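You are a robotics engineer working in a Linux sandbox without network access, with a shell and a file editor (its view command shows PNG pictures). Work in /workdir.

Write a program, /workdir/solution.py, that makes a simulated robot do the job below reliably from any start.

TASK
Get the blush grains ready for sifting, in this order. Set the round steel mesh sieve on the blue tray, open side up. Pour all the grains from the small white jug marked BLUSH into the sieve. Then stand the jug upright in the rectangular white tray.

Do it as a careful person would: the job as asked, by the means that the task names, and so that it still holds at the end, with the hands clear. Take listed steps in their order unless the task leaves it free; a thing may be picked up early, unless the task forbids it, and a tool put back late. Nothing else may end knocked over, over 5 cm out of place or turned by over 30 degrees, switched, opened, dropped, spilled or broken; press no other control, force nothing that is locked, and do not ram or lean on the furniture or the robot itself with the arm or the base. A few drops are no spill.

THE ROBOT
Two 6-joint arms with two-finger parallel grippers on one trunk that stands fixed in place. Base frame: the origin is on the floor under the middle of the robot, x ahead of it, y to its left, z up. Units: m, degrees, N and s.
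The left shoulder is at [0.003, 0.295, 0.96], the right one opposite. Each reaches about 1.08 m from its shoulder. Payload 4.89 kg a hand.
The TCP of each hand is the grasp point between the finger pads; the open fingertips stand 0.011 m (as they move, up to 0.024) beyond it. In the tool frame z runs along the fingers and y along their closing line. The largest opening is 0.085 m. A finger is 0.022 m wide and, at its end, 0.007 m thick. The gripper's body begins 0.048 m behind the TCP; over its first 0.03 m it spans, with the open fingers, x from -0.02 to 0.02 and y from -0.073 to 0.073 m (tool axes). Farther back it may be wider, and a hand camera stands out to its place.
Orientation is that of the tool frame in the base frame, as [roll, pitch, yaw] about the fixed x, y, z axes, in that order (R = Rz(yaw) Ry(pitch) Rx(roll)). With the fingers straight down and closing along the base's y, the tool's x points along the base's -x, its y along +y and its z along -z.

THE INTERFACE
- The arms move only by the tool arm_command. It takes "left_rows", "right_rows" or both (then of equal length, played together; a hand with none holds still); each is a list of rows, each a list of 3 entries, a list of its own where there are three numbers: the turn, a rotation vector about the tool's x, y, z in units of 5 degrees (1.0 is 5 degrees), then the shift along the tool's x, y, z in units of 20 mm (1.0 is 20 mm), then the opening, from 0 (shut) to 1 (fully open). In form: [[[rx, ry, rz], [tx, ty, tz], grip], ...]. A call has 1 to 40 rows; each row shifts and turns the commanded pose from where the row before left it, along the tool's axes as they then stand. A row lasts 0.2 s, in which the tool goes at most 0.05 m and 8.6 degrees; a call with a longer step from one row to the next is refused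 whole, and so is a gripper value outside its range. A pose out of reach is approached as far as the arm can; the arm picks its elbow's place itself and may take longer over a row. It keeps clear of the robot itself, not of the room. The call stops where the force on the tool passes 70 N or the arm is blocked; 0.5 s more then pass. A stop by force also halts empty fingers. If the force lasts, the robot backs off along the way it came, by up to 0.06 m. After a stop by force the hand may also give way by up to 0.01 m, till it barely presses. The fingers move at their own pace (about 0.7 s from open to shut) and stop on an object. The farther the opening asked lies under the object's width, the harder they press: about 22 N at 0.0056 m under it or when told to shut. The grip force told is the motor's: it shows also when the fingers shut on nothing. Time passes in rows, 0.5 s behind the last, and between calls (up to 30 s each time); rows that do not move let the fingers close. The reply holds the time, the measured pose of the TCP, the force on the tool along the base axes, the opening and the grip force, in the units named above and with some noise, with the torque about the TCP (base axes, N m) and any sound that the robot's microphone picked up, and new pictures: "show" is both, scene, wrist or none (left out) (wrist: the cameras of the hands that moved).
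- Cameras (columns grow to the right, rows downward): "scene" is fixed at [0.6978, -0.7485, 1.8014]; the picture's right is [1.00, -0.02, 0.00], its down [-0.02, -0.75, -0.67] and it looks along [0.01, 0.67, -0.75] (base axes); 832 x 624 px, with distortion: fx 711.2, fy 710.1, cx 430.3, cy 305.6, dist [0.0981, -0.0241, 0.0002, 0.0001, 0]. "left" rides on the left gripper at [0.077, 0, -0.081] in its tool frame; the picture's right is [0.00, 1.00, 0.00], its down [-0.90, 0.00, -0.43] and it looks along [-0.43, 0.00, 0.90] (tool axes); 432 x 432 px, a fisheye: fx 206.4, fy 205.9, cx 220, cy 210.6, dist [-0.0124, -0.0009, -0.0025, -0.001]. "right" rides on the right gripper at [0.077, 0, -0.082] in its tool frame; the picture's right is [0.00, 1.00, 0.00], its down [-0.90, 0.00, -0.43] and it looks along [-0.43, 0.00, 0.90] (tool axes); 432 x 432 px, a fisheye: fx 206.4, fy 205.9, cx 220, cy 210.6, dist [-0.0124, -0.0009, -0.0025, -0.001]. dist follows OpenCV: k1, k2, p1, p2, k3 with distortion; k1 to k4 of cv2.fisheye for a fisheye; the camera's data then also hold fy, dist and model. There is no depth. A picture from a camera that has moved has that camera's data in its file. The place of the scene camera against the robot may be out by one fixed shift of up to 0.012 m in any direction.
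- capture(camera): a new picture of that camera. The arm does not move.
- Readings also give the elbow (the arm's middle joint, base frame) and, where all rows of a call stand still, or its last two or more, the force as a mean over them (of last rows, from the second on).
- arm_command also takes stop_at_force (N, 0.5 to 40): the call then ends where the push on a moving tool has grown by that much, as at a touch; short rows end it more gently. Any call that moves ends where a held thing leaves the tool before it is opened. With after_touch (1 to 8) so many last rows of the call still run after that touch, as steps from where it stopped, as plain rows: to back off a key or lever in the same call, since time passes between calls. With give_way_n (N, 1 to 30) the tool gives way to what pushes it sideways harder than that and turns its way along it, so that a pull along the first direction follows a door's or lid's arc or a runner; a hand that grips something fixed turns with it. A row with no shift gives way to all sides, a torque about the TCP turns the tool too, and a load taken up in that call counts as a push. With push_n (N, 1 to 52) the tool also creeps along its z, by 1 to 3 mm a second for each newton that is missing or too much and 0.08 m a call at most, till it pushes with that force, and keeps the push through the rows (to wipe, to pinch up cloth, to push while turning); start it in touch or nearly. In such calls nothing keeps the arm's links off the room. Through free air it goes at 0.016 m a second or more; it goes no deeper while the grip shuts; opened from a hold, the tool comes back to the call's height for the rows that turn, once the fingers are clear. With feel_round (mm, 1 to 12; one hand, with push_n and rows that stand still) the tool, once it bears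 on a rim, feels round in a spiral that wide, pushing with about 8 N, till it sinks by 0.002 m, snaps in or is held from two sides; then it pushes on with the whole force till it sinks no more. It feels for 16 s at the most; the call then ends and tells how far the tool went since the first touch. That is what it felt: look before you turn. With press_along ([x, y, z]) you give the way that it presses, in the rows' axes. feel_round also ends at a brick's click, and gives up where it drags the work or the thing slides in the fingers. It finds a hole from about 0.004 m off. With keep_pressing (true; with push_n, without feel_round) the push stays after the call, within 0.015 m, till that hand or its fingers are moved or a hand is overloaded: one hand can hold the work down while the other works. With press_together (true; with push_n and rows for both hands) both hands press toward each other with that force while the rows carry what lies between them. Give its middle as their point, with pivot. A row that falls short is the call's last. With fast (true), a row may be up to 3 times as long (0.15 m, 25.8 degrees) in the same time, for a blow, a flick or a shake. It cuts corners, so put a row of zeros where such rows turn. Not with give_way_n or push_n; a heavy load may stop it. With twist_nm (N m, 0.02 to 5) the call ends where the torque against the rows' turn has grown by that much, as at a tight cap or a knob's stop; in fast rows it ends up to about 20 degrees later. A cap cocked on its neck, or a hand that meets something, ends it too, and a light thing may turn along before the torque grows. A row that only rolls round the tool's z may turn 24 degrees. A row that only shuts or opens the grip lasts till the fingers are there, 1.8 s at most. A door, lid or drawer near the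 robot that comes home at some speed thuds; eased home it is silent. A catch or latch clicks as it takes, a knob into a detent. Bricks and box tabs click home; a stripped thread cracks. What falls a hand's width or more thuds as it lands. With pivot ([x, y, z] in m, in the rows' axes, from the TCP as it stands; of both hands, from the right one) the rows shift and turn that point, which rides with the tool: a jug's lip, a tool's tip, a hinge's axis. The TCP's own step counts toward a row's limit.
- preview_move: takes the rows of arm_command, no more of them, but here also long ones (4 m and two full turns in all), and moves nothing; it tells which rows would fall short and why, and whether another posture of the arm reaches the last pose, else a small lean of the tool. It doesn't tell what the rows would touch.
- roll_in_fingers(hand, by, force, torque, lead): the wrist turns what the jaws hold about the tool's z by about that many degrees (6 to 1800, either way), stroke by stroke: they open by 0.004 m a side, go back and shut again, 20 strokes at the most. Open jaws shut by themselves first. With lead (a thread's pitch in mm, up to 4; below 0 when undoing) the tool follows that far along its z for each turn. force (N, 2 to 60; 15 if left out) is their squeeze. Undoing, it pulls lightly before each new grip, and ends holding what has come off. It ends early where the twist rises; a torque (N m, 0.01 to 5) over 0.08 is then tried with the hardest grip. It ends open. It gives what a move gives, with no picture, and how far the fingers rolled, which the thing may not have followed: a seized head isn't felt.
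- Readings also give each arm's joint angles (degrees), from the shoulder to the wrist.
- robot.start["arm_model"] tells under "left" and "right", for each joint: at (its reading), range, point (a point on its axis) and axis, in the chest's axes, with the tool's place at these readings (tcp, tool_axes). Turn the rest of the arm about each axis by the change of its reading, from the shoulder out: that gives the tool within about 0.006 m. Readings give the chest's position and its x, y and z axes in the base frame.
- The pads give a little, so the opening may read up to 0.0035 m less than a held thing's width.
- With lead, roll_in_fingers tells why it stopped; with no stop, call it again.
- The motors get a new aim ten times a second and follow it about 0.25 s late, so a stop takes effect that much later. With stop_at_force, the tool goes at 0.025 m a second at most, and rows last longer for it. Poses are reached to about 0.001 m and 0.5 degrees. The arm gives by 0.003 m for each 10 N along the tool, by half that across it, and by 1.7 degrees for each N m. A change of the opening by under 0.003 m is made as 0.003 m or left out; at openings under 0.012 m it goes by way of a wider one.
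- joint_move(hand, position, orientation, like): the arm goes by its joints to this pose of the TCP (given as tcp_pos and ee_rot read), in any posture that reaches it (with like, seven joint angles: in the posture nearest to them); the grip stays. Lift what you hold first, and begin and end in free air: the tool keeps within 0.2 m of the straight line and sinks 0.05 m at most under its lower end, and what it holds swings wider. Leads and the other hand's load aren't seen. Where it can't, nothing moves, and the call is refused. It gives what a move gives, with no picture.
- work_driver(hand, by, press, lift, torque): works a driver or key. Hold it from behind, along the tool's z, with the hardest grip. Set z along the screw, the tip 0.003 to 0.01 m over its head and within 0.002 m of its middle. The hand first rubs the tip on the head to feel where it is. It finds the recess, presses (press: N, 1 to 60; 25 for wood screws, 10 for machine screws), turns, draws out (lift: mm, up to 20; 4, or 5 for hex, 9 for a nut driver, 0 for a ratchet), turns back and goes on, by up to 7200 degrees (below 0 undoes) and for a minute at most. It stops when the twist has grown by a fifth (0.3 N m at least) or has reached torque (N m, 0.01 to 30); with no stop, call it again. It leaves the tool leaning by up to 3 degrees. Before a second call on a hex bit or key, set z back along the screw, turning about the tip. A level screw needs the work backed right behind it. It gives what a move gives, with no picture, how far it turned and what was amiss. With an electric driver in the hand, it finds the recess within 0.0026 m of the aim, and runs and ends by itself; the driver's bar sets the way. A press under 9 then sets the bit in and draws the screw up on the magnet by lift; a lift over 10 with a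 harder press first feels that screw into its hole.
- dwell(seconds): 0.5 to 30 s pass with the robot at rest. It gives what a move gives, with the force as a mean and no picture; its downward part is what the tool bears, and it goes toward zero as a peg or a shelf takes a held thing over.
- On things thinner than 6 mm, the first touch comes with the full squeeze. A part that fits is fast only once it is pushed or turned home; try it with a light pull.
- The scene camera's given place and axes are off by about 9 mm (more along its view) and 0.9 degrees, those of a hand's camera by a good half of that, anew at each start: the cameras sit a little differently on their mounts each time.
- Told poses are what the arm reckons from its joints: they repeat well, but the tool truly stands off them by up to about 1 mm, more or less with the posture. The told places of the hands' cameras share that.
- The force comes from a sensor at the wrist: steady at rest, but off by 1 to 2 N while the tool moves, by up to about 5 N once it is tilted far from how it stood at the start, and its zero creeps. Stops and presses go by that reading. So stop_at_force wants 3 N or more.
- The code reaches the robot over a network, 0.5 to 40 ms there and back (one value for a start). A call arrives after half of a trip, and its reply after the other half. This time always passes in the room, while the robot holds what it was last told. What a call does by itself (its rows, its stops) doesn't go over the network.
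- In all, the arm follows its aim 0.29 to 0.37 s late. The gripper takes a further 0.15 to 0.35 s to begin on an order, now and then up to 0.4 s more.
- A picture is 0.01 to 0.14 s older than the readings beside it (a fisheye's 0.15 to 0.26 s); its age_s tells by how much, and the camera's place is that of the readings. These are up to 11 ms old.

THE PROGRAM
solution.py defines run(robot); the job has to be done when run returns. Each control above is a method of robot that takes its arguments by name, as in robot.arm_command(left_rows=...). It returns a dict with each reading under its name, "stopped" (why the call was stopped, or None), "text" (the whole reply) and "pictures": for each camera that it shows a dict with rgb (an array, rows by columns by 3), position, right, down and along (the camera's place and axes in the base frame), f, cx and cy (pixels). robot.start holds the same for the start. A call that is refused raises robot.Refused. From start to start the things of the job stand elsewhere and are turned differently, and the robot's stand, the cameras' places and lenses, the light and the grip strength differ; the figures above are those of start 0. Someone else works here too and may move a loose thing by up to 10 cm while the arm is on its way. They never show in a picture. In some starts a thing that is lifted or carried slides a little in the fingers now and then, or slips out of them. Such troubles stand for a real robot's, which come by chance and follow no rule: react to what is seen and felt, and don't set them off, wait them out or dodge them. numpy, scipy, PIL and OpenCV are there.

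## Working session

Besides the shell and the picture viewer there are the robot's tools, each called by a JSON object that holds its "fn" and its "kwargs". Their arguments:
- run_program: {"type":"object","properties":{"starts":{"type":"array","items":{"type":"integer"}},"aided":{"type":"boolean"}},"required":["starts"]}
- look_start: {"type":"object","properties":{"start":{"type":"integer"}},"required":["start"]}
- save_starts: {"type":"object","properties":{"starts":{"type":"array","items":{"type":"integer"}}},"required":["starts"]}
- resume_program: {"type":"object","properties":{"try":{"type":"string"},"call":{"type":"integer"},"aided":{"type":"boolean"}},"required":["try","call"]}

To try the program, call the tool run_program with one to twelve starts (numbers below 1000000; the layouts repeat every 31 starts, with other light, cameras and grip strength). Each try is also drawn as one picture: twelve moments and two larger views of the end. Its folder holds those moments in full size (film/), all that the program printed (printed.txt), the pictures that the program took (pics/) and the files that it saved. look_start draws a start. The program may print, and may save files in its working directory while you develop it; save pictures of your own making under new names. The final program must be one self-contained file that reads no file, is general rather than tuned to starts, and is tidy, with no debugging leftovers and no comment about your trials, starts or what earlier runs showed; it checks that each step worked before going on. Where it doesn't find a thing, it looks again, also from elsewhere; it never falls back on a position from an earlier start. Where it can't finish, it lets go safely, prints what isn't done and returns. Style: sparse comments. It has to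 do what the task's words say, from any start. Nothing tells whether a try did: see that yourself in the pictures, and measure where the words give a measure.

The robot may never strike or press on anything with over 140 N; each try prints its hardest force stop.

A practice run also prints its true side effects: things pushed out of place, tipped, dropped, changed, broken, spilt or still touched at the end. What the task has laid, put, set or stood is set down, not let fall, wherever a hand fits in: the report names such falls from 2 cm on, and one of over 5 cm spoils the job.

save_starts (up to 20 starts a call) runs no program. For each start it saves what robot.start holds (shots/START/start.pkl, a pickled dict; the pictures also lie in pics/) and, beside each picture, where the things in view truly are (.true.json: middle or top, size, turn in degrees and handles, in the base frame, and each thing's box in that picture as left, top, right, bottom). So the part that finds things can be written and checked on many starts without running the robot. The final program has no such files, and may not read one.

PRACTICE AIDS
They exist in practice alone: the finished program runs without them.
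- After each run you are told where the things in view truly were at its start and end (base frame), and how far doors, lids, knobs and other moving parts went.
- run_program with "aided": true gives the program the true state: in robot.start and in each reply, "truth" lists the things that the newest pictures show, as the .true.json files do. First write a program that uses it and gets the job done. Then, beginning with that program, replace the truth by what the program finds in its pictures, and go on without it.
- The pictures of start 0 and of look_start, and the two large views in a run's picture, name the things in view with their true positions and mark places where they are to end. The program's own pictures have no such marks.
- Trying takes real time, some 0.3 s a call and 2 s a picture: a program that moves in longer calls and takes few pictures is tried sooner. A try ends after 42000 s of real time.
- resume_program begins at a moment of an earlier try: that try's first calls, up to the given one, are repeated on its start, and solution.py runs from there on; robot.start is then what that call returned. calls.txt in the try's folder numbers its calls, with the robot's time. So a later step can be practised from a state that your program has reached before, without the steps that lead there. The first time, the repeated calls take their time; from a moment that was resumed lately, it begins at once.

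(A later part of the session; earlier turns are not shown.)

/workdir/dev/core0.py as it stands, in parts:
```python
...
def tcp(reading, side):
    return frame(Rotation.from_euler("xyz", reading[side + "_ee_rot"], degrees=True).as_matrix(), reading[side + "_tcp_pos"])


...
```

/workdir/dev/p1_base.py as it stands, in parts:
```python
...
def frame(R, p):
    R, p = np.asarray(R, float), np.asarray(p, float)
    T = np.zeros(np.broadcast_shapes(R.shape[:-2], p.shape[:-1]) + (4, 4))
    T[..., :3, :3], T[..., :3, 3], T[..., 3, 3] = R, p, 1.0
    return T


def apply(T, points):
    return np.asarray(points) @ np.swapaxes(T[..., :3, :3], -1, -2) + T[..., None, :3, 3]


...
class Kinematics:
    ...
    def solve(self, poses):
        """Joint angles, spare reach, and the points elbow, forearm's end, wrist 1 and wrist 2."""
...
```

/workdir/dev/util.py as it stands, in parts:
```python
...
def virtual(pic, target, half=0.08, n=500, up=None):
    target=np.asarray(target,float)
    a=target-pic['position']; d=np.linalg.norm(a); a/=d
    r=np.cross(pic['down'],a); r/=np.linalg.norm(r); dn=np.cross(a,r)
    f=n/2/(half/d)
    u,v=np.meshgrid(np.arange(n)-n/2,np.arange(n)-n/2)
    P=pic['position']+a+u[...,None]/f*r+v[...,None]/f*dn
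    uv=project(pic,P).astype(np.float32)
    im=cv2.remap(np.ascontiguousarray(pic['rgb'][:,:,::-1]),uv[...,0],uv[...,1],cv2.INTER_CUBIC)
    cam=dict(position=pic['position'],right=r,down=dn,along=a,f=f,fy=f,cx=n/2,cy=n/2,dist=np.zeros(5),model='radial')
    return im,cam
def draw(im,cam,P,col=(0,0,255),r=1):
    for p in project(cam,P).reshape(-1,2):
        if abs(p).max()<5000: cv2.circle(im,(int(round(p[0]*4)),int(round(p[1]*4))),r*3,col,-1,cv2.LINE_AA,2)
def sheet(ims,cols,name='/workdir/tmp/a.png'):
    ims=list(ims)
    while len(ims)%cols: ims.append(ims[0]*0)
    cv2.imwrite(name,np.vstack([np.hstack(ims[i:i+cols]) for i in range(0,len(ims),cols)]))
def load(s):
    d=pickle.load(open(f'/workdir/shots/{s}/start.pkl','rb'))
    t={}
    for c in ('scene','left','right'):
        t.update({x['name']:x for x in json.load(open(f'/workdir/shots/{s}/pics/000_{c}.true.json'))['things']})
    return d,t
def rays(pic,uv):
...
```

```bash
cd /workdir && for s in 7 8 15 16 10 17; do echo "== $s"; grep -v "^touch" runs/007_start$s/trace.txt | tail -6 | cut -c1-190; done; for s in 0 3 9 11 13 14; do echo "== $s"; grep -E "^(sieve lifted|sieve over|jug lifted|pour back|jug over)" runs/007_start$s/trace.txt | awk '{ $0=$0; print }' | sed -E 's/tcp \[[^]]*\]//' | cut -c1-150; done
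```

```text
== 7
sieve pre [0.731, -0.206, 0.905] -140.0 tilt 0 tcp [0.6368, -0.2367, 0.9894] F [0.2, -0.2, 0.1] [0.03, 0.05, 0.05] open 0.0384 0.0 t 15.1
sieve at [0.731, -0.206, 0.905] -140.0 tilt 0 tcp [0.6362, -0.2368, 0.9191] F [0.2, 0.2, 0.2] [-0.02, 0.03, 0.04] open 0.0384 0.0 t 20.0
Trouble('the right arm stopped: stopped in row 8 (right hand): the held thing left the tool; the commanded pose is now the measured one')
lost [0.728, -0.219, 0.905] -147.0 tilt 0 tcp [0.6359, -0.2355, 0.996] F [0.4, 0.2, -0.3] [-0.02, 0.05, 0.02] open 0.0 33.1 t 26.4
== 8
sieve pre [0.697, -0.248, 0.905] 116.0 tilt 0 tcp [0.6016, -0.274, 0.9886] F [0.3, 0.0, 0.1] [-0.02, 0.06, 0.01] open 0.0389 0.0 t 13.6
sieve at [0.697, -0.248, 0.905] 116.0 tilt 0 tcp [0.6004, -0.2745, 0.9196] F [-0.1, 0.1, 0.7] [-0.02, 0.02, 0.03] open 0.0389 0.0 t 18.5
Trouble('the right arm stopped: stopped in row 7 (right hand): the held thing left the tool; the commanded pose is now the measured one')
lost [0.689, -0.243, 0.905] 120.0 tilt 0 tcp [0.6012, -0.2735, 0.9901] F [0.7, -0.8, -0.3] [0.1, 0.1, -0.03] open 0.0 34.6 t 24.7
== 15
sieve pre [0.664, -0.326, 0.905] 75.0 tilt 0 tcp [0.566, -0.3411, 0.9892] F [-0.3, 1.4, 0.0] [-0.18, -0.04, 0.01] open 0.0387 0.1 t 13.3
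sieve at [0.625, -0.26, 0.905] 74.0 tilt 0 tcp [0.5658, -0.341, 0.9533] F [0.2, 0.8, 0.3] [-0.14, 0.02, 0.0] open 0.0387 0.0 t 17.2
Trouble('the right arm stopped: stopped in row 3 (right hand): the held thing left the tool; the commanded pose is now the measured one')
lost [0.615, -0.266, 0.905] 70.0 tilt 0 tcp [0.5651, -0.3419, 0.972] F [0.0, 0.9, 0.1] [-0.12, 0.0, -0.01] open 0.0 18.5 t 22.2
== 16
sieve pre [0.575, -0.303, 0.905] -2.0 tilt 0 tcp [0.4785, -0.3254, 0.9894] F [0.3, 0.1, -0.4] [-0.01, 0.05, -0.03] open 0.0383 0.1 t 12.7
sieve at [0.575, -0.303, 0.905] -2.0 tilt 0 tcp [0.4785, -0.325, 0.9192] F [0.2, -0.1, -0.8] [0.0, 0.02, 0.0] open 0.0383 0.1 t 17.7
Trouble('the right arm stopped: stopped in row 8 (right hand): the held thing left the tool; the commanded pose is now the measured one')
lost [0.57, -0.304, 0.905] -2.0 tilt 0 tcp [0.4778, -0.3248, 0.995] F [-0.1, 0.0, -0.8] [0.01, -0.01, -0.04] open 0.0 23.7 t 24.2
== 10
sieve after [0.673, 0.039, 0.955] 65.0 tilt 0 tcp [0.5807, 0.0133, 1.0389] F [-0.4, 0.7, -0.9] [-0.09, -0.04, 0.01] open 0.03 0.0 t 36.9
jug pre [0.667, 0.208, 0.92] -94.0 tilt 0 tcp [0.6728, 0.2949, 0.996] F [-0.1, -0.9, -0.4] [0.04, 0.04, -0.07] open 0.038 0.1 t 46.5
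jug at [0.667, 0.208, 0.92] -94.0 tilt 0 tcp [0.6698, 0.2505, 0.9417] F [-0.7, -1.0, -0.9] [0.01, -0.03, 0.0] open 0.038 0.1 t 51.5
jug shut [0.667, 0.208, 0.92] -94.0 tilt 0 tcp [0.6698, 0.2505, 0.9417] F [-0.6, -1.0, -0.9] [0.02, -0.02, -0.04] open 0.0118 31.8 t 53.2
Trouble('the left arm stopped: stopped in row 10 (left hand): the held thing left the tool; the commanded pose is now the measured one')
lost [0.719, 0.315, 0.902] -55.0 tilt 88 tcp [0.6698, 0.2497, 1.0583] F [-0.5, -1.1, -1.2] [-0.02, 0.0, -0.02] open 0.0 24.8 t 58.5
== 17
jug pre [0.584, 0.342, 0.92] 45.0 tilt 0 tcp [0.5221, 0.2807, 0.9952] F [-2.3, 0.2, -1.0] [0.03, -0.26, -0.11] open 0.0381 0.0 t 47.5
jug at [0.584, 0.342, 0.92] 45.0 tilt 0 tcp [0.5534, 0.3116, 0.9424] F [-2.2, 0.6, -1.2] [0.01, -0.28, -0.1] open 0.0381 0.0 t 52.4
jug shut [0.584, 0.342, 0.92] 45.0 tilt 0 tcp [0.5534, 0.3116, 0.9423] F [-2.2, 0.2, -1.2] [0.08, -0.25, -0.06] open 0.0117 37.7 t 54.1
jug lifted [0.585, 0.343, 1.045] 45.0 tilt 0 tcp [0.5545, 0.3125, 1.067] F [-2.1, 0.1, -2.5] [0.05, -0.27, -0.09] open 0.0117 37.7 t 58.5
Trouble('the left arm stopped: stopped in row 7 (left hand): the held thing left the tool; the commanded pose is now the measured one')
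lost [0.612, 0.19, 0.902] 133.0 tilt 88 tcp [0.552, 0.2116, 1.0674] F [-1.8, 0.4, -1.3] [0.04, -0.25, -0.07] open 0.0 30.7 t 62.9
== 0
sieve lifted [0.75, -0.265, 0.983] 148.0 tilt 1  F [-0.1, 0.3, -3.0] [-0.09, 0.34, -0.02] open 0.0028 18.0 t 24.2
sieve over [0.794, 0.024, 0.984] 148.0 tilt 1  F [-0.1, -0.6, -2.2] [0.06, 0.33, 0.01] open 0.0028 17.6 t 27.7
jug lifted [0.613, 0.241, 1.045] -20.0 tilt 0  F [0.3, 0.1, -2.7] [0.02, -0.11, -0.06] open 0.0115 21.6 t 60.3
pour back [0.857, 0.07, 1.064] -151.0 tilt 57  F [-0.6, 0.3, -0.7] [-0.02, -0.06, -0.05] open 0.0115 21.6 t 92.4
jug over [1.069, 0.234, 0.972] -36.0 tilt 1  F [0.5, -0.8, -0.9] [0.17, 0.04, 0.03] open 0.0115 21.9 t 100.6
== 3
sieve lifted [0.741, -0.397, 0.984] -87.0 tilt 1  F [0.1, 0.0, -3.7] [-0.02, 0.36, -0.02] open 0.006 29.6 t 25.8
sieve over [0.602, -0.126, 0.986] -87.0 tilt 1  F [-0.2, -0.5, -3.6] [0.06, 0.29, -0.02] open 0.006 29.6 t 29.4
jug lifted [0.83, 0.263, 1.045] 21.0 tilt 0  F [-0.4, 3.3, -2.8] [-0.33, -0.15, -0.26] open 0.0116 30.2 t 63.4
pour back [0.601, -0.189, 1.065] 100.0 tilt 45  F [0.8, 0.1, -0.9] [-0.03, 0.1, -0.03] open 0.0116 29.6 t 94.5
jug over [1.015, -0.055, 0.975] -31.0 tilt 0  F [0.2, 3.3, -2.5] [-0.41, -0.03, -0.25] open 0.0116 29.6 t 107.1
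== 9
sieve lifted [0.802, -0.297, 0.983] 68.0 tilt 1  F [-0.1, 0.3, -4.1] [-0.08, 0.33, 0.0] open 0.0059 20.0 t 27.0
sieve over [0.695, 0.021, 0.983] 69.0 tilt 1  F [0.3, -0.4, -3.6] [-0.01, 0.37, 0.01] open 0.0059 20.3 t 30.8
jug lifted [0.619, 0.414, 1.046] -20.0 tilt 1  F [0.7, 0.3, -0.7] [0.02, 0.13, -0.11] open 0.0115 21.0 t 66.8
pour back [0.754, 0.064, 1.059] -160.0 tilt 30  F [-0.1, 0.3, 0.2] [-0.02, -0.03, 0.01] open 0.0115 20.9 t 102.7
jug over [1.055, 0.126, 0.974] -22.0 tilt 0  F [1.2, 0.4, 0.2] [0.02, 0.24, -0.1] open 0.0115 20.7 t 110.4
== 11
sieve lifted [0.685, -0.311, 0.984] -137.0 tilt 1  F [-0.5, 0.1, -4.2] [-0.1, 0.28, -0.01] open 0.0055 32.2 t 24.7
sieve over [0.647, 0.038, 0.982] -137.0 tilt 1  F [0.2, 0.8, -3.1] [-0.2, 0.37, -0.01] open 0.0055 32.5 t 28.8
jug lifted [0.714, 0.308, 1.044] -28.0 tilt 0  F [-0.4, 0.8, -0.3] [-0.04, 0.06, -0.05] open 0.0115 32.5 t 59.9
pour back [0.676, 0.11, 1.04] -109.0 tilt 16  F [0.6, -0.3, -0.4] [0.1, 0.02, -0.02] open 0.0115 32.7 t 95.5
jug over [1.073, 0.157, 0.965] -19.0 tilt 13  F [-0.6, 0.5, 0.2] [-0.03, 0.08, -0.04] open 0.0115 32.7 t 101.1
== 13
sieve lifted [0.642, -0.289, 0.984] 169.0 tilt 1  F [-0.2, -0.2, -4.0] [-0.06, 0.29, 0.0] open 0.0051 32.1 t 26.6
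sieve over [0.593, 0.102, 0.984] 169.0 tilt 1  F [-0.3, -0.1, -3.5] [-0.06, 0.28, 0.0] open 0.0051 31.7 t 30.9
jug lifted [0.627, 0.317, 1.045] -84.0 tilt 0  F [-3.0, 0.3, -1.0] [0.02, -0.3, 0.22] open 0.0116 32.6 t 61.4
pour back [0.623, 0.166, 1.044] -110.0 tilt 10  F [-1.2, 0.6, 1.0] [0.11, -0.2, 0.06] open 0.0116 33.2 t 95.2
jug over [0.891, 0.164, 0.974] -22.0 tilt 0  F [-1.8, -0.4, -1.0] [0.02, -0.15, 0.06] open 0.0116 32.5 t 100.7
== 14
sieve lifted [0.775, -0.312, 0.984] 84.0 tilt 1  F [-0.1, -0.7, -3.7] [0.05, 0.31, 0.0] open 0.0027 19.6 t 25.6
sieve over [0.652, -0.055, 0.983] 84.0 tilt 1  F [0.0, -0.8, -3.7] [0.05, 0.32, 0.0] open 0.0027 19.3 t 29.1
jug lifted [0.666, 0.185, 1.044] -95.0 tilt 1  F [-0.9, -2.0, -3.2] [0.12, -0.09, 0.1] open 0.0116 24.3 t 58.6
pour back [0.617, -0.115, 1.044] 61.0 tilt 10  F [1.6, 0.6, 0.3] [-0.21, 0.23, 0.1] open 0.0116 23.9 t 102.1
jug over [0.969, 0.224, 0.974] 29.0 tilt 0  F [1.5, -0.3, 0.6] [-0.06, 0.3, 0.2] open 0.0116 23.8 t 108.1
```

```bash
cd /workdir && python3 -c "
import sys; sys.path.insert(0,'dev')
from util import *
ims=[]
for s in (10,17):
  L=pickle.load(open(f'runs/007_start{s}/log.pkl','rb'))
  for e in L[-5:]:
    if e['side']=='scene':
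        im,_=virtual(e['pic'],e['truth']['blush jug']['centre'],0.15,360)
    else: im=cv2.resize(e['pic']['rgb'][:,:,::-1],(360,360),interpolation=cv2.INTER_AREA)
    cv2.putText(im,e['tag'],(5,20),0,0.6,(0,0,255),2); ims.append(im)
sheet(ims,5)
"
```

```text
(no output)
```

View /workdir/tmp/a.png

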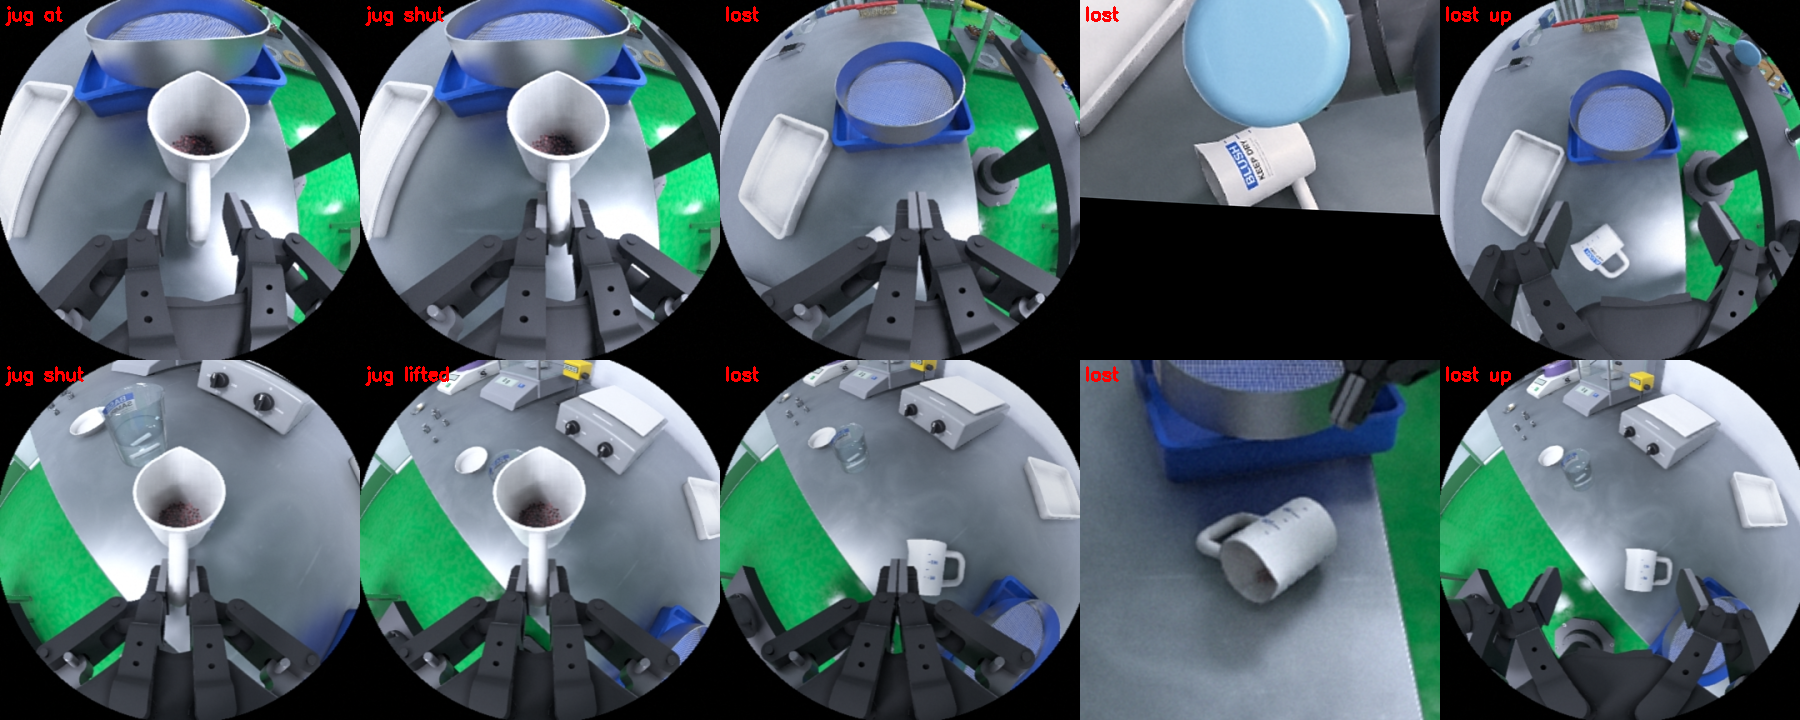

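```bash
cd /workdir && python3 -c "
import sys; sys.path.insert(0,'dev')
from util import *
ims=[]
for s,a in ((0,'left'),(4,'right'),(9,'right')):
    d,t=load(s); T=tcp(d,a)
    im,cam=virtual(d['pictures'][a],(T@[0,0.03,-0.025,1])[:3],0.05,640)
    im=(255*(im/255.)**0.6).astype(np.uint8)
    P=np.array([[x,y,z,1] for x,y in ((-0.011,0.0425),(0.011,0.0425),(0.011,0.05)) for z in np.linspace(-0.0265,0.011,6)])@T.T
    draw(im,cam,P[:,:3],r=2)
    ims.append(im)
sheet(ims,3)
"
```

```text
(no output)
```

View /workdir/tmp/a.png

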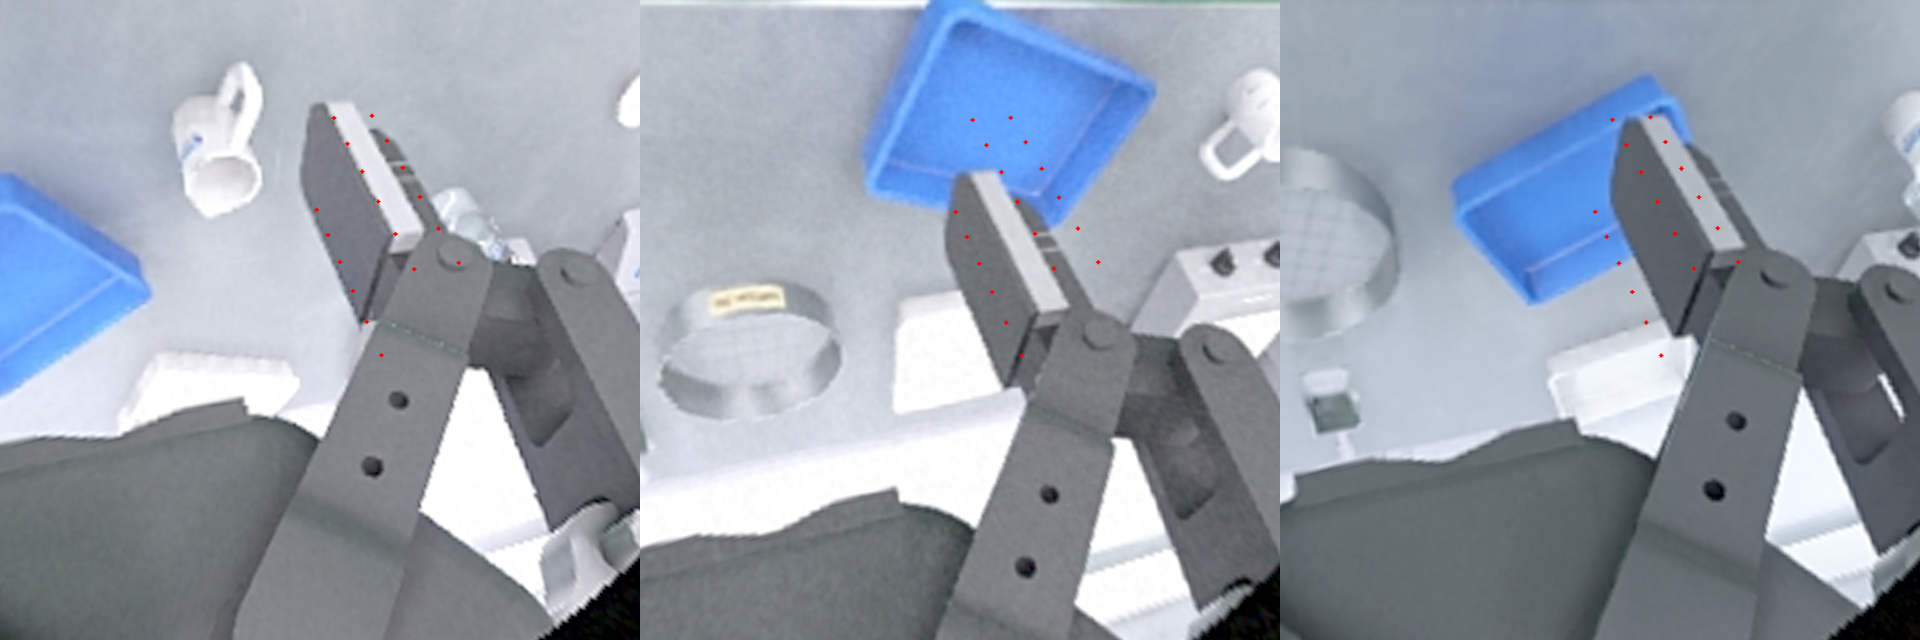

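```bash
cd /workdir && cat > dev/p2a_view.py <<'EOF'


# ---------------------------------------------------------------- pictures

def read(image, uv):
    uv = np.asarray(uv, np.float32)
    return cv2.remap(image, uv[..., 0], uv[..., 1], cv2.INTER_LINEAR)


class View:
    """A hand camera's picture, with its edges and the part that the hand doesn't hide."""

    def __init__(self, picture, tool, opening, mount=np.eye(4)):
        self.lens = [picture[k] for k in ("f", "fy", "cx", "cy", "dist")]
        axes = Rotation.from_matrix(np.array([picture[k] for k in ("right", "down", "along")]).T).as_matrix()
        self.camera = frame(axes, picture["position"]) @ mount
        self.eye, self.tool = self.camera[:3, 3], tool
        self.rgb = np.asarray(picture["rgb"], np.float32)
        tone = cv2.GaussianBlur(np.log(self.rgb + 30), (0, 0), 0.8)
        self.gx, self.gy = (cv2.Sobel(tone, cv2.CV_32F, *d, scale=1 / 8) for d in ((1, 0), (0, 1)))
        self.lit = np.zeros(tone.shape[:2], np.uint8)
        cv2.circle(self.lit, (round(picture["cx"]), round(picture["cy"])), round(picture["f"] * 1.015), 1, -1)
        self.lit[[0, 1, -2, -1]] = self.lit[:, [0, 1, -2, -1]] = 0
        self.open = self.lit.copy()
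        for corners in hand_boxes(opening):
            self.hide(apply(tool, corners))

    def project(self, points):
        fx, fy, cx, cy, k = self.lens
        x, y, z = np.moveaxis((points - self.eye) @ self.camera[:3, :3], -1, 0)
        r = np.hypot(x, y) + 1e-12
        a = np.arctan2(r, z)
        a2 = np.minimum(a * a, 2.0)
        s = a * (1 + a2 * (k[0] + a2 * (k[1] + a2 * (k[2] + a2 * k[3])))) / r
        return np.stack([fx * x * s + cx, fy * y * s + cy], -1)

    def shape(self, points, grow=0):
        """Mask of a convex body, given by points on it."""
        points = np.asarray(points)
        pairs = (points[:, None] + points[None]).reshape(-1, 3) / 2 if len(points) < 12 else points
        hull = cv2.convexHull(np.round(self.project(pairs)).astype(np.int32))
        mask = cv2.fillConvexPoly(np.zeros_like(self.lit), hull, 1)
        return cv2.dilate(mask, cv2.getStructuringElement(cv2.MORPH_ELLIPSE, (2 * grow + 1,) * 2))

    def hide(self, points):
        self.open &= 1 - self.shape(points, 3)

    def sees(self, points):
        return read(self.open, self.project(points)[None])[0] > 0

    def outline(self, model, pose):
        """A model's edge points that are in view: in space, in the picture, their normals and contrasts."""
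        edges = model(apply(np.linalg.inv(pose), self.eye)[0])
        points = apply(pose, edges[:, :3])
        uv = self.project(points)
        along, out = (self.project(points + 1e-4 * edges[:, k:k + 3] @ pose[:3, :3].T) - uv for k in (3, 6))
        normal = along[:, ::-1] * [1, -1] / (np.linalg.norm(along, axis=1, keepdims=True) + 1e-12)
        normal *= np.where((normal * out).sum(1) < 0, -1, 1)[:, None]
        keep = self.sees(points)
        return points[keep], uv[keep], normal[keep], edges[keep, 9]

    def nearest_edges(self, uv, normal, contrast, reach):
        """Offset (pixels) to the best edge along each normal, and how good that edge is (0 to 1)."""
        offsets = np.arange(-reach - 0.5, reach + 0.6, 0.5)
        at = uv[:, None] + offsets[:, None] * normal[:, None]
        gx, gy = read(self.gx, at), read(self.gy, at)
        nx, ny = normal.T[:, :, None, None]
        across, along = gx * nx + gy * ny, gx * ny - gy * nx
        power = (across ** 2).mean(2)
        strength = np.sqrt(power)
        quality = strength / (strength + 0.015) * (power / (power + (along ** 2).mean(2) + 1e-5)) ** 3
        quality *= np.where(across.sum(2) * contrast[:, None] < 0, 0.4, 1.0)
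        a, b, c = strength[:, :-2], strength[:, 1:-1], strength[:, 2:]
        place = offsets[1:-1] + 0.25 * (c - a) / np.maximum(2 * b - a - c, 1e-9)
        quality = np.where((b >= a) & (b > c), quality[:, 1:-1], 0) * np.exp(-0.5 * (offsets[1:-1] / reach) ** 2)
        best = np.arange(len(uv)), quality.argmax(1)
        return np.where(quality[best] > 0, place[best], 0), quality[best]


def hand_boxes(opening):
    half = opening / 2
    ahead = 0.0135 * np.sqrt(max(1 - (half / 0.0425) ** 2.6, 0))
    boxes = [itertools.product((-0.021, 0.021), (-0.036, 0.036), (-0.085, -0.047))]
    for s in (-1, 1):
        boxes.append(itertools.product((-0.011, 0.011), (s * half, s * (half + 0.012)), (ahead - 0.03, ahead + 0.011)))
        boxes.append([(x, s * y, z) for x in (-0.02, 0.02) for y, z in (
            (half + 0.001, ahead - 0.027), (half + 0.03, ahead - 0.028), (0.5 * half + 0.06, -0.075), (0.006, -0.075))])
    return [np.array(list(box)) for box in boxes]


def fit(views, model, pose, spread, reaches=(8, 5, 3, 2, 2)):
    """Pulls a model's edges onto those in the pictures. `spread` says how far the pose may shift along
    and turn about its own axes (m, degrees). Gives the pose and the mean quality of its edges."""
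    scale = np.r_[spread[:3], np.radians(spread[3:])]
    start, change = pose, np.zeros(6)
    for reach in reaches:
        rows, offsets, weights = [], [], []
        for view in views:
            points, uv, normal, contrast = view.outline(model, pose)
            if len(points) < 8:
                continue
            offset, quality = view.nearest_edges(uv, normal, contrast, reach)
            slope = np.stack([((view.project(points + 1e-4 * e) - uv) * normal).sum(1) / 1e-4 for e in np.eye(3)], 1)
            rows.append(np.c_[slope @ start[:3, :3], np.cross(points - pose[:3, 3], slope) @ start[:3, :3]] * scale)
            offsets.append(offset)
            weights.append(quality ** 2)
        if not rows:
            return pose, 0.0
        A, b, trust = np.vstack(rows), np.concatenate(offsets), np.concatenate(weights) / 2
        step = np.zeros(6)
        for width in (1.0, 0.6, 0.35, 0.25):
            w = trust / (1 + ((b - A @ step) / max(width * reach, 0.6)) ** 2) ** 2
            step = np.linalg.solve((A.T * w) @ A + np.eye(6), (A.T * w) @ b - change)
        change = change + step
        pose = start @ frame(Rotation.from_rotvec(change[3:] * scale[3:]).as_matrix(), change[:3] * scale[:3])
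    return pose, match(views, model, pose)


def match(views, model, pose):
    total = count = 0
    for view in views:
        _, uv, normal, contrast = view.outline(model, pose)
        if len(uv):
            total += view.nearest_edges(uv, normal, contrast, 1.5)[1].sum()
            count += len(uv)
    return total / max(count, 40)


def edge(points, along, out, contrast=0):
    """Edge points with their direction, their outer side, and +1 or -1 if that side is brighter or darker."""
    return np.c_[np.hstack(np.broadcast_arrays(points, along, out)), np.full(len(points), contrast)]
EOF
cat > dev/vis.py <<'EOF'
import sys,time,pickle,json,glob,os; sys.path.insert(0,'/workdir/dev')
from util import load, sheet, virtual, draw, tcp, rays
for f in ('p1_base','p2a_view','p2b_models','p2c_eyes','p3_plan'):
    if os.path.exists(f'/workdir/dev/{f}.py'): exec(compile(open(f'/workdir/dev/{f}.py').read(),f,'exec'))
def aspic(v):
    fx,fy,cx,cy,k=v.lens
    return dict(position=v.eye,right=v.camera[:3,0],down=v.camera[:3,1],along=v.camera[:3,2],f=fx,fy=fy,cx=cx,cy=cy,dist=k,model='fisheye',rgb=v.rgb.astype(np.uint8))
EOF
python3 - <<'EOF'
exec(open('/workdir/dev/vis.py').read())
# back-project hand-picked finger edges of one picture, then bundle-adjust over all starts
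d,t=load(0); T=tcp(d,'left'); pic=d['pictures']['left']
im,cam=virtual(pic,(T@[0,0.03,-0.025,1])[:3],0.05,640)
off=np.array([-0.0015,0.0005,-0.002])
def back(u,v,x):
    r=T[:3,:3].T@rays(cam,[[u,v]])[0]; c=T[:3,:3].T@(pic['position']-T[:3,3])+off
    return c+r*(x-c[0])/r[0]
S=[((333,112,.011),(390,228,.011),(0,1,0)),((312,208,-.011),(358,305,-.011),(0,-1,0)),((309,122,.008),(302,172,-.005),(0,0,1)),
   ((377,145,.011),(418,222,.011),(0,-1,0)),((358,340,.017),(325,428,.017),(0,-1,0)),((462,385,.0195),(425,490,.0195),(0,1,0)),
   ((492,259,.005),(530,265,.005),(0,0,1)),((180,410,-.012),(236,399,-.012),(0,0,1)),((488,385,-.003),(540,490,-.003),(0,-1,0))]
seg=np.array([np.r_[back(*a),back(*b),n] for a,b,n in S])
print(seg.round(4)); np.save('/workdir/tmp/seg0.npy',seg)
EOF
```

```text
[[ 0.011   0.0425  0.0085  0.011   0.0417 -0.0212  0.      1.      0.    ]
 [-0.011   0.0415  0.0079 -0.011   0.0421 -0.0182  0.     -1.      0.    ]
 [ 0.008   0.0389  0.0102 -0.005   0.0399  0.0121  0.      0.      1.    ]
 [ 0.011   0.0472 -0.0015  0.011   0.0467 -0.0206  0.     -1.      0.    ]
 [ 0.017   0.0269 -0.0441  0.017   0.0194 -0.0543  0.     -1.      0.    ]
 [ 0.0195  0.0351 -0.054   0.0195  0.026  -0.0642  0.      1.      0.    ]
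 [ 0.005   0.06   -0.0251  0.005   0.066  -0.0276  0.      0.      1.    ]
 [-0.012   0.0076 -0.032  -0.012   0.0164 -0.032   0.      0.      1.    ]
 [-0.003   0.053  -0.0433 -0.003   0.0523 -0.0607  0.     -1.      0.    ]]
```

```bash
cd /workdir && ls -la . dev tmp runs && wc -l dev/*.py && cat dev/p1_base.py
```

```text
.:
total 60
drwxr-xr-x  8 agent agent  4096 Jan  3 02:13 .
drwxr-xr-x 22 root  root   4096 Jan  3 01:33 ..
drwxr-xr-x  2 agent agent  4096 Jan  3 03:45 dev
drwxr-xr-x  2 agent agent  4096 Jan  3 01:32 pics
drwxr-xr-x 20 agent agent  4096 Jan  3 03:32 runs
drwxr-xr-x 42 agent agent  4096 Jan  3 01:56 shots
-rw-r--r--  1 agent agent 26483 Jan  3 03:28 solution.py
drwxr-xr-x  3 agent agent  4096 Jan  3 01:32 start0
drwxr-xr-x  2 agent agent  4096 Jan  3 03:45 tmp

dev:
total 84
drwxr-xr-x 2 agent agent  4096 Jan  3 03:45 .
drwxr-xr-x 8 agent agent  4096 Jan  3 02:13 ..
-rw-r--r-- 1 agent agent  2492 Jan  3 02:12 core0.py
-rw-r--r-- 1 agent agent  2053 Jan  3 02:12 explore1.py
-rw-r--r-- 1 agent agent  4932 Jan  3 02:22 explore2.py
-rw-r--r-- 1 agent agent  5076 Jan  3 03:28 explore3.py
-rw-r--r-- 1 agent agent  2247 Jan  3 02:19 kin.py
-rw-r--r-- 1 agent agent  5675 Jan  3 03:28 p1_base.py
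-rw-r--r-- 1 agent agent  6732 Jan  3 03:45 p2a_view.py
-rw-r--r-- 1 agent agent 12614 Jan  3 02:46 p3_plan.py
-rw-r--r-- 1 agent agent  3118 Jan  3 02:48 p4_body.py
-rw-r--r-- 1 agent agent  1891 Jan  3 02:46 test_plan.py
-rw-r--r-- 1 agent agent  1785 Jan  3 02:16 util.py
-rw-r--r-- 1 agent agent   506 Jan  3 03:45 vis.py

runs:
total 80
drwxr-xr-x 20 agent agent 4096 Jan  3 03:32 .
drwxr-xr-x  8 agent agent 4096 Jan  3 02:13 ..
drwxr-xr-x  4 agent agent 4096 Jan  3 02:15 003_start0
drwxr-xr-x  4 agent agent 4096 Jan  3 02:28 004_start0
drwxr-xr-x  4 agent agent 4096 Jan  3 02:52 005_start5
drwxr-xr-x  4 agent agent 4096 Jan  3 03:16 006_start0
drwxr-xr-x  4 agent agent 4096 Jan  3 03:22 006_start1
drwxr-xr-x  4 agent agent 4096 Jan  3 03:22 006_start4
drwxr-xr-x  4 agent agent 4096 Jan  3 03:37 007_start0
drwxr-xr-x  4 agent agent 4096 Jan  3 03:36 007_start10
drwxr-xr-x  4 agent agent 4096 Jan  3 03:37 007_start11
drwxr-xr-x  4 agent agent 4096 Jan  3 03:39 007_start13
drwxr-xr-x  4 agent agent 4096 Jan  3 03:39 007_start14
drwxr-xr-x  4 agent agent 4096 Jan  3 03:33 007_start15
drwxr-xr-x  4 agent agent 4096 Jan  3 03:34 007_start16
drwxr-xr-x  4 agent agent 4096 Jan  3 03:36 007_start17
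drwxr-xr-x  4 agent agent 4096 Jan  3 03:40 007_start3
drwxr-xr-x  4 agent agent 4096 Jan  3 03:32 007_start7
drwxr-xr-x  4 agent agent 4096 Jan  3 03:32 007_start8
drwxr-xr-x  4 agent agent 4096 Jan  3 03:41 007_start9

tmp:
total 12408
drwxr-xr-x 2 agent agent    4096 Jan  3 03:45 .
drwxr-xr-x 8 agent agent    4096 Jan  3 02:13 ..
-rw-r--r-- 1 agent agent 1187306 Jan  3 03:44 a.png
-rw-r--r-- 1 agent agent 2932138 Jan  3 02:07 m0.png
-rw-r--r-- 1 agent agent 2784849 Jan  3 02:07 m1.png
-rw-r--r-- 1 agent agent 2839837 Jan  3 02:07 m2.png
-rw-r--r-- 1 agent agent 2942757 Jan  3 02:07 m3.png
-rw-r--r-- 1 agent agent     776 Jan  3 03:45 seg0.npy
   76 dev/core0.py
   36 dev/explore1.py
   75 dev/explore2.py
   80 dev/explore3.py
   42 dev/kin.py
  151 dev/p1_base.py
  131 dev/p2a_view.py
  231 dev/p3_plan.py
   64 dev/p4_body.py
   32 dev/test_plan.py
   35 dev/util.py
    7 dev/vis.py
  960 total
"""Set the sieve on the blue tray, pour the jug's grains into it, stand the jug in the white tray."""
import itertools

import cv2
import numpy as np
from scipy import ndimage
from scipy.spatial.transform import Rotation, Slerp

UP = np.array([0.0, 0.0, 1.0])
SIDES = ("left", "right")

SIEVE_RADIUS, SIEVE_HEIGHT = 0.1, 0.05
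JUG_RADIUS, JUG_HEIGHT = 0.03, 0.08
LIP = np.array([0.038, 0.0, JUG_HEIGHT])  # jug frame: origin under the axis, x toward the spout
HANDLE_GRIP = np.array([-0.062, 0.0, 0.062])
TRAYS = {"blue": (0.22, 0.17, 0.05), "white": (0.2, 0.16, 0.04)}
TRAY_FLOOR, TRAY_CORNER = 0.004, 0.016
CLUTTER_HEIGHT = 0.105
APPROACH, LIFT = 0.07, 0.125
POUR_ANGLE = 125.0


class Trouble(Exception):
    """A step went wrong; the job looks again and retries."""


# ---------------------------------------------------------------- geometry

def rot(axis, degrees):
    return Rotation.from_rotvec(np.multiply.outer(np.radians(degrees), np.asarray(axis, float))).as_matrix()


def frame(R, p):
    R, p = np.asarray(R, float), np.asarray(p, float)
    T = np.zeros(np.broadcast_shapes(R.shape[:-2], p.shape[:-1]) + (4, 4))
    T[..., :3, :3], T[..., :3, 3], T[..., 3, 3] = R, p, 1.0
    return T


def apply(T, points):
    return np.asarray(points) @ np.swapaxes(T[..., :3, :3], -1, -2) + T[..., None, :3, 3]


def moved(T, shift):
    return frame(T[..., :3, :3], T[..., :3, 3] + shift)


def backed(T, distance):
    return moved(T, -distance * T[:3, 2])


def upright(x, y, z, yaw):
    return frame(rot(UP, yaw), [x, y, z])


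def heading(degrees):
    a = np.radians(degrees)
    return np.stack([np.cos(a), np.sin(a), 0 * a], -1)


def bearing(v):
    return np.degrees(np.arctan2(v[1], v[0]))


def wrap(degrees):
    return (degrees + 180.0) % 360.0 - 180.0


def lean(T):
    return np.degrees(np.arccos(np.clip(T[2, 2], -1, 1)))


def apart(A, B):
    """Distance and angle between two poses."""
    turn = Rotation.from_matrix(A[:3, :3].T @ B[:3, :3]).magnitude()
    return np.linalg.norm(A[:3, 3] - B[:3, 3]), np.degrees(turn)


def tool_axes(azimuth, tilt=0.0, camera_ahead=False):
    """Fingers down and leaning by `tilt` toward `azimuth`, closing across that direction."""
    R = rot(UP, azimuth) @ rot([0, 1, 0], 180.0 - tilt)
    return R @ rot(UP, 180.0) if camera_ahead else R


def line(*stops, n=8):
    """Poses along straight legs through the stops."""
    stops = np.array(stops)
    return sample(stops, np.linspace(0, len(stops) - 1, n * (len(stops) - 1) + 1))


def sample(path, at):
    index = np.arange(len(path))
    at = np.clip(at, 0, index[-1])
    R = Slerp(index, Rotation.from_matrix(path[:, :3, :3]))(at).as_matrix()
    return frame(R, np.stack([np.interp(at, index, path[:, k, 3]) for k in range(3)], -1))


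class Kinematics:
    """Closed-form kinematics of one arm, elbow up; the left arm is solved as a mirrored right one."""

    def __init__(self, start, side):
        model = start["arm_model"][side]
        p, axes = np.array(model["point"]), np.array(model["axis"])
        self.mirror = np.array([1.0, -1.0 if side == "left" else 1.0, 1.0])
        self.shoulder = np.array(start["chest position"]) + p[0]
        self.upper = np.linalg.norm(np.cross(p[3] - p[1], axes[1]))
        self.fore = np.linalg.norm(np.cross(p[4] - p[3], axes[1]))
        self.offset = abs((p[5] - p[0]) @ axes[1])
        self.wrist = abs((p[6] - p[5]) @ axes[5])
        self.hand = abs((np.array(model["tcp"]) - p[5]) @ axes[6])
        self.limits = np.array(model["range"])[[0, 1, 3, 4, 5, 6]] + [4.0, -4.0]
        self.limits[4] = 22.0, 158.0  # away from the wrist's singular poses

    def solve(self, poses):
        """Joint angles, spare reach, and the points elbow, forearm's end, wrist 1 and wrist 2."""
        m = self.mirror
        x, z = poses[:, :3, 0] * m, poses[:, :3, 2] * m
        w2 = (poses[:, :3, 3] - self.shoulder) * m - self.hand * z
        flat = np.maximum(np.hypot(w2[:, 0], w2[:, 1]), self.offset + 1e-6)
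        q1 = np.arctan2(w2[:, 1], w2[:, 0]) - np.arcsin(self.offset / flat)
        h = heading(np.degrees(q1))
        n = np.cross(UP, h)
        q5 = np.arccos(np.clip((z * n).sum(1), -1, 1))
        e = np.cross(z, n) / np.maximum(np.sin(q5), 1e-9)[:, None]
        q6 = np.arctan2((np.cross(x, e) * z).sum(1), -(e * x).sum(1))
        w1 = w2 - self.wrist * e
        out, up = (w1 * h).sum(1), w1[:, 2]
        span = np.hypot(out, up)
        q3 = np.arccos(np.clip((span ** 2 - self.upper ** 2 - self.fore ** 2) / (2 * self.upper * self.fore), -1, 1))
        q2 = np.arctan2(out, up) - np.arctan2(self.fore * np.sin(q3), self.upper + self.fore * np.cos(q3))
        q4 = q2 + q3 + np.pi / 2 - np.arctan2((e * h).sum(1), e[:, 2])
        q = np.degrees(np.stack([q1, q2, q3, q4, q5, q6], -1))
        q[:, 3] = 100 + wrap(q[:, 3] - 100)
        elbow = self.upper * (np.sin(q2)[:, None] * h + np.cos(q2)[:, None] * UP)
        points = np.stack([elbow, w1 - self.offset * n, w1, w2], 1) * m + self.shoulder
        return q, self.upper + self.fore - span, points

    def poses(self, q):
        h = heading(q[:, 0])
        n = np.cross(UP, h)
        _, q2, q3, q4, q5, q6 = np.radians(q).T[:, :, None]

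        def link(a):
            return np.sin(a) * h + np.cos(a) * UP

        e = link(q2 + q3 - q4 + np.pi / 2)
        z = np.sin(q5) * np.cross(n, e) + np.cos(q5) * n
        x = -np.cos(q6) * e - np.sin(q6) * np.cross(z, e)
        p = self.upper * link(q2) + self.fore * link(q2 + q3) + self.offset * n + self.wrist * e + self.hand * z
        x, z = x * self.mirror, z * self.mirror
        return frame(np.stack([x, np.cross(z, x), z], -1), p * self.mirror + self.shoulder)
```

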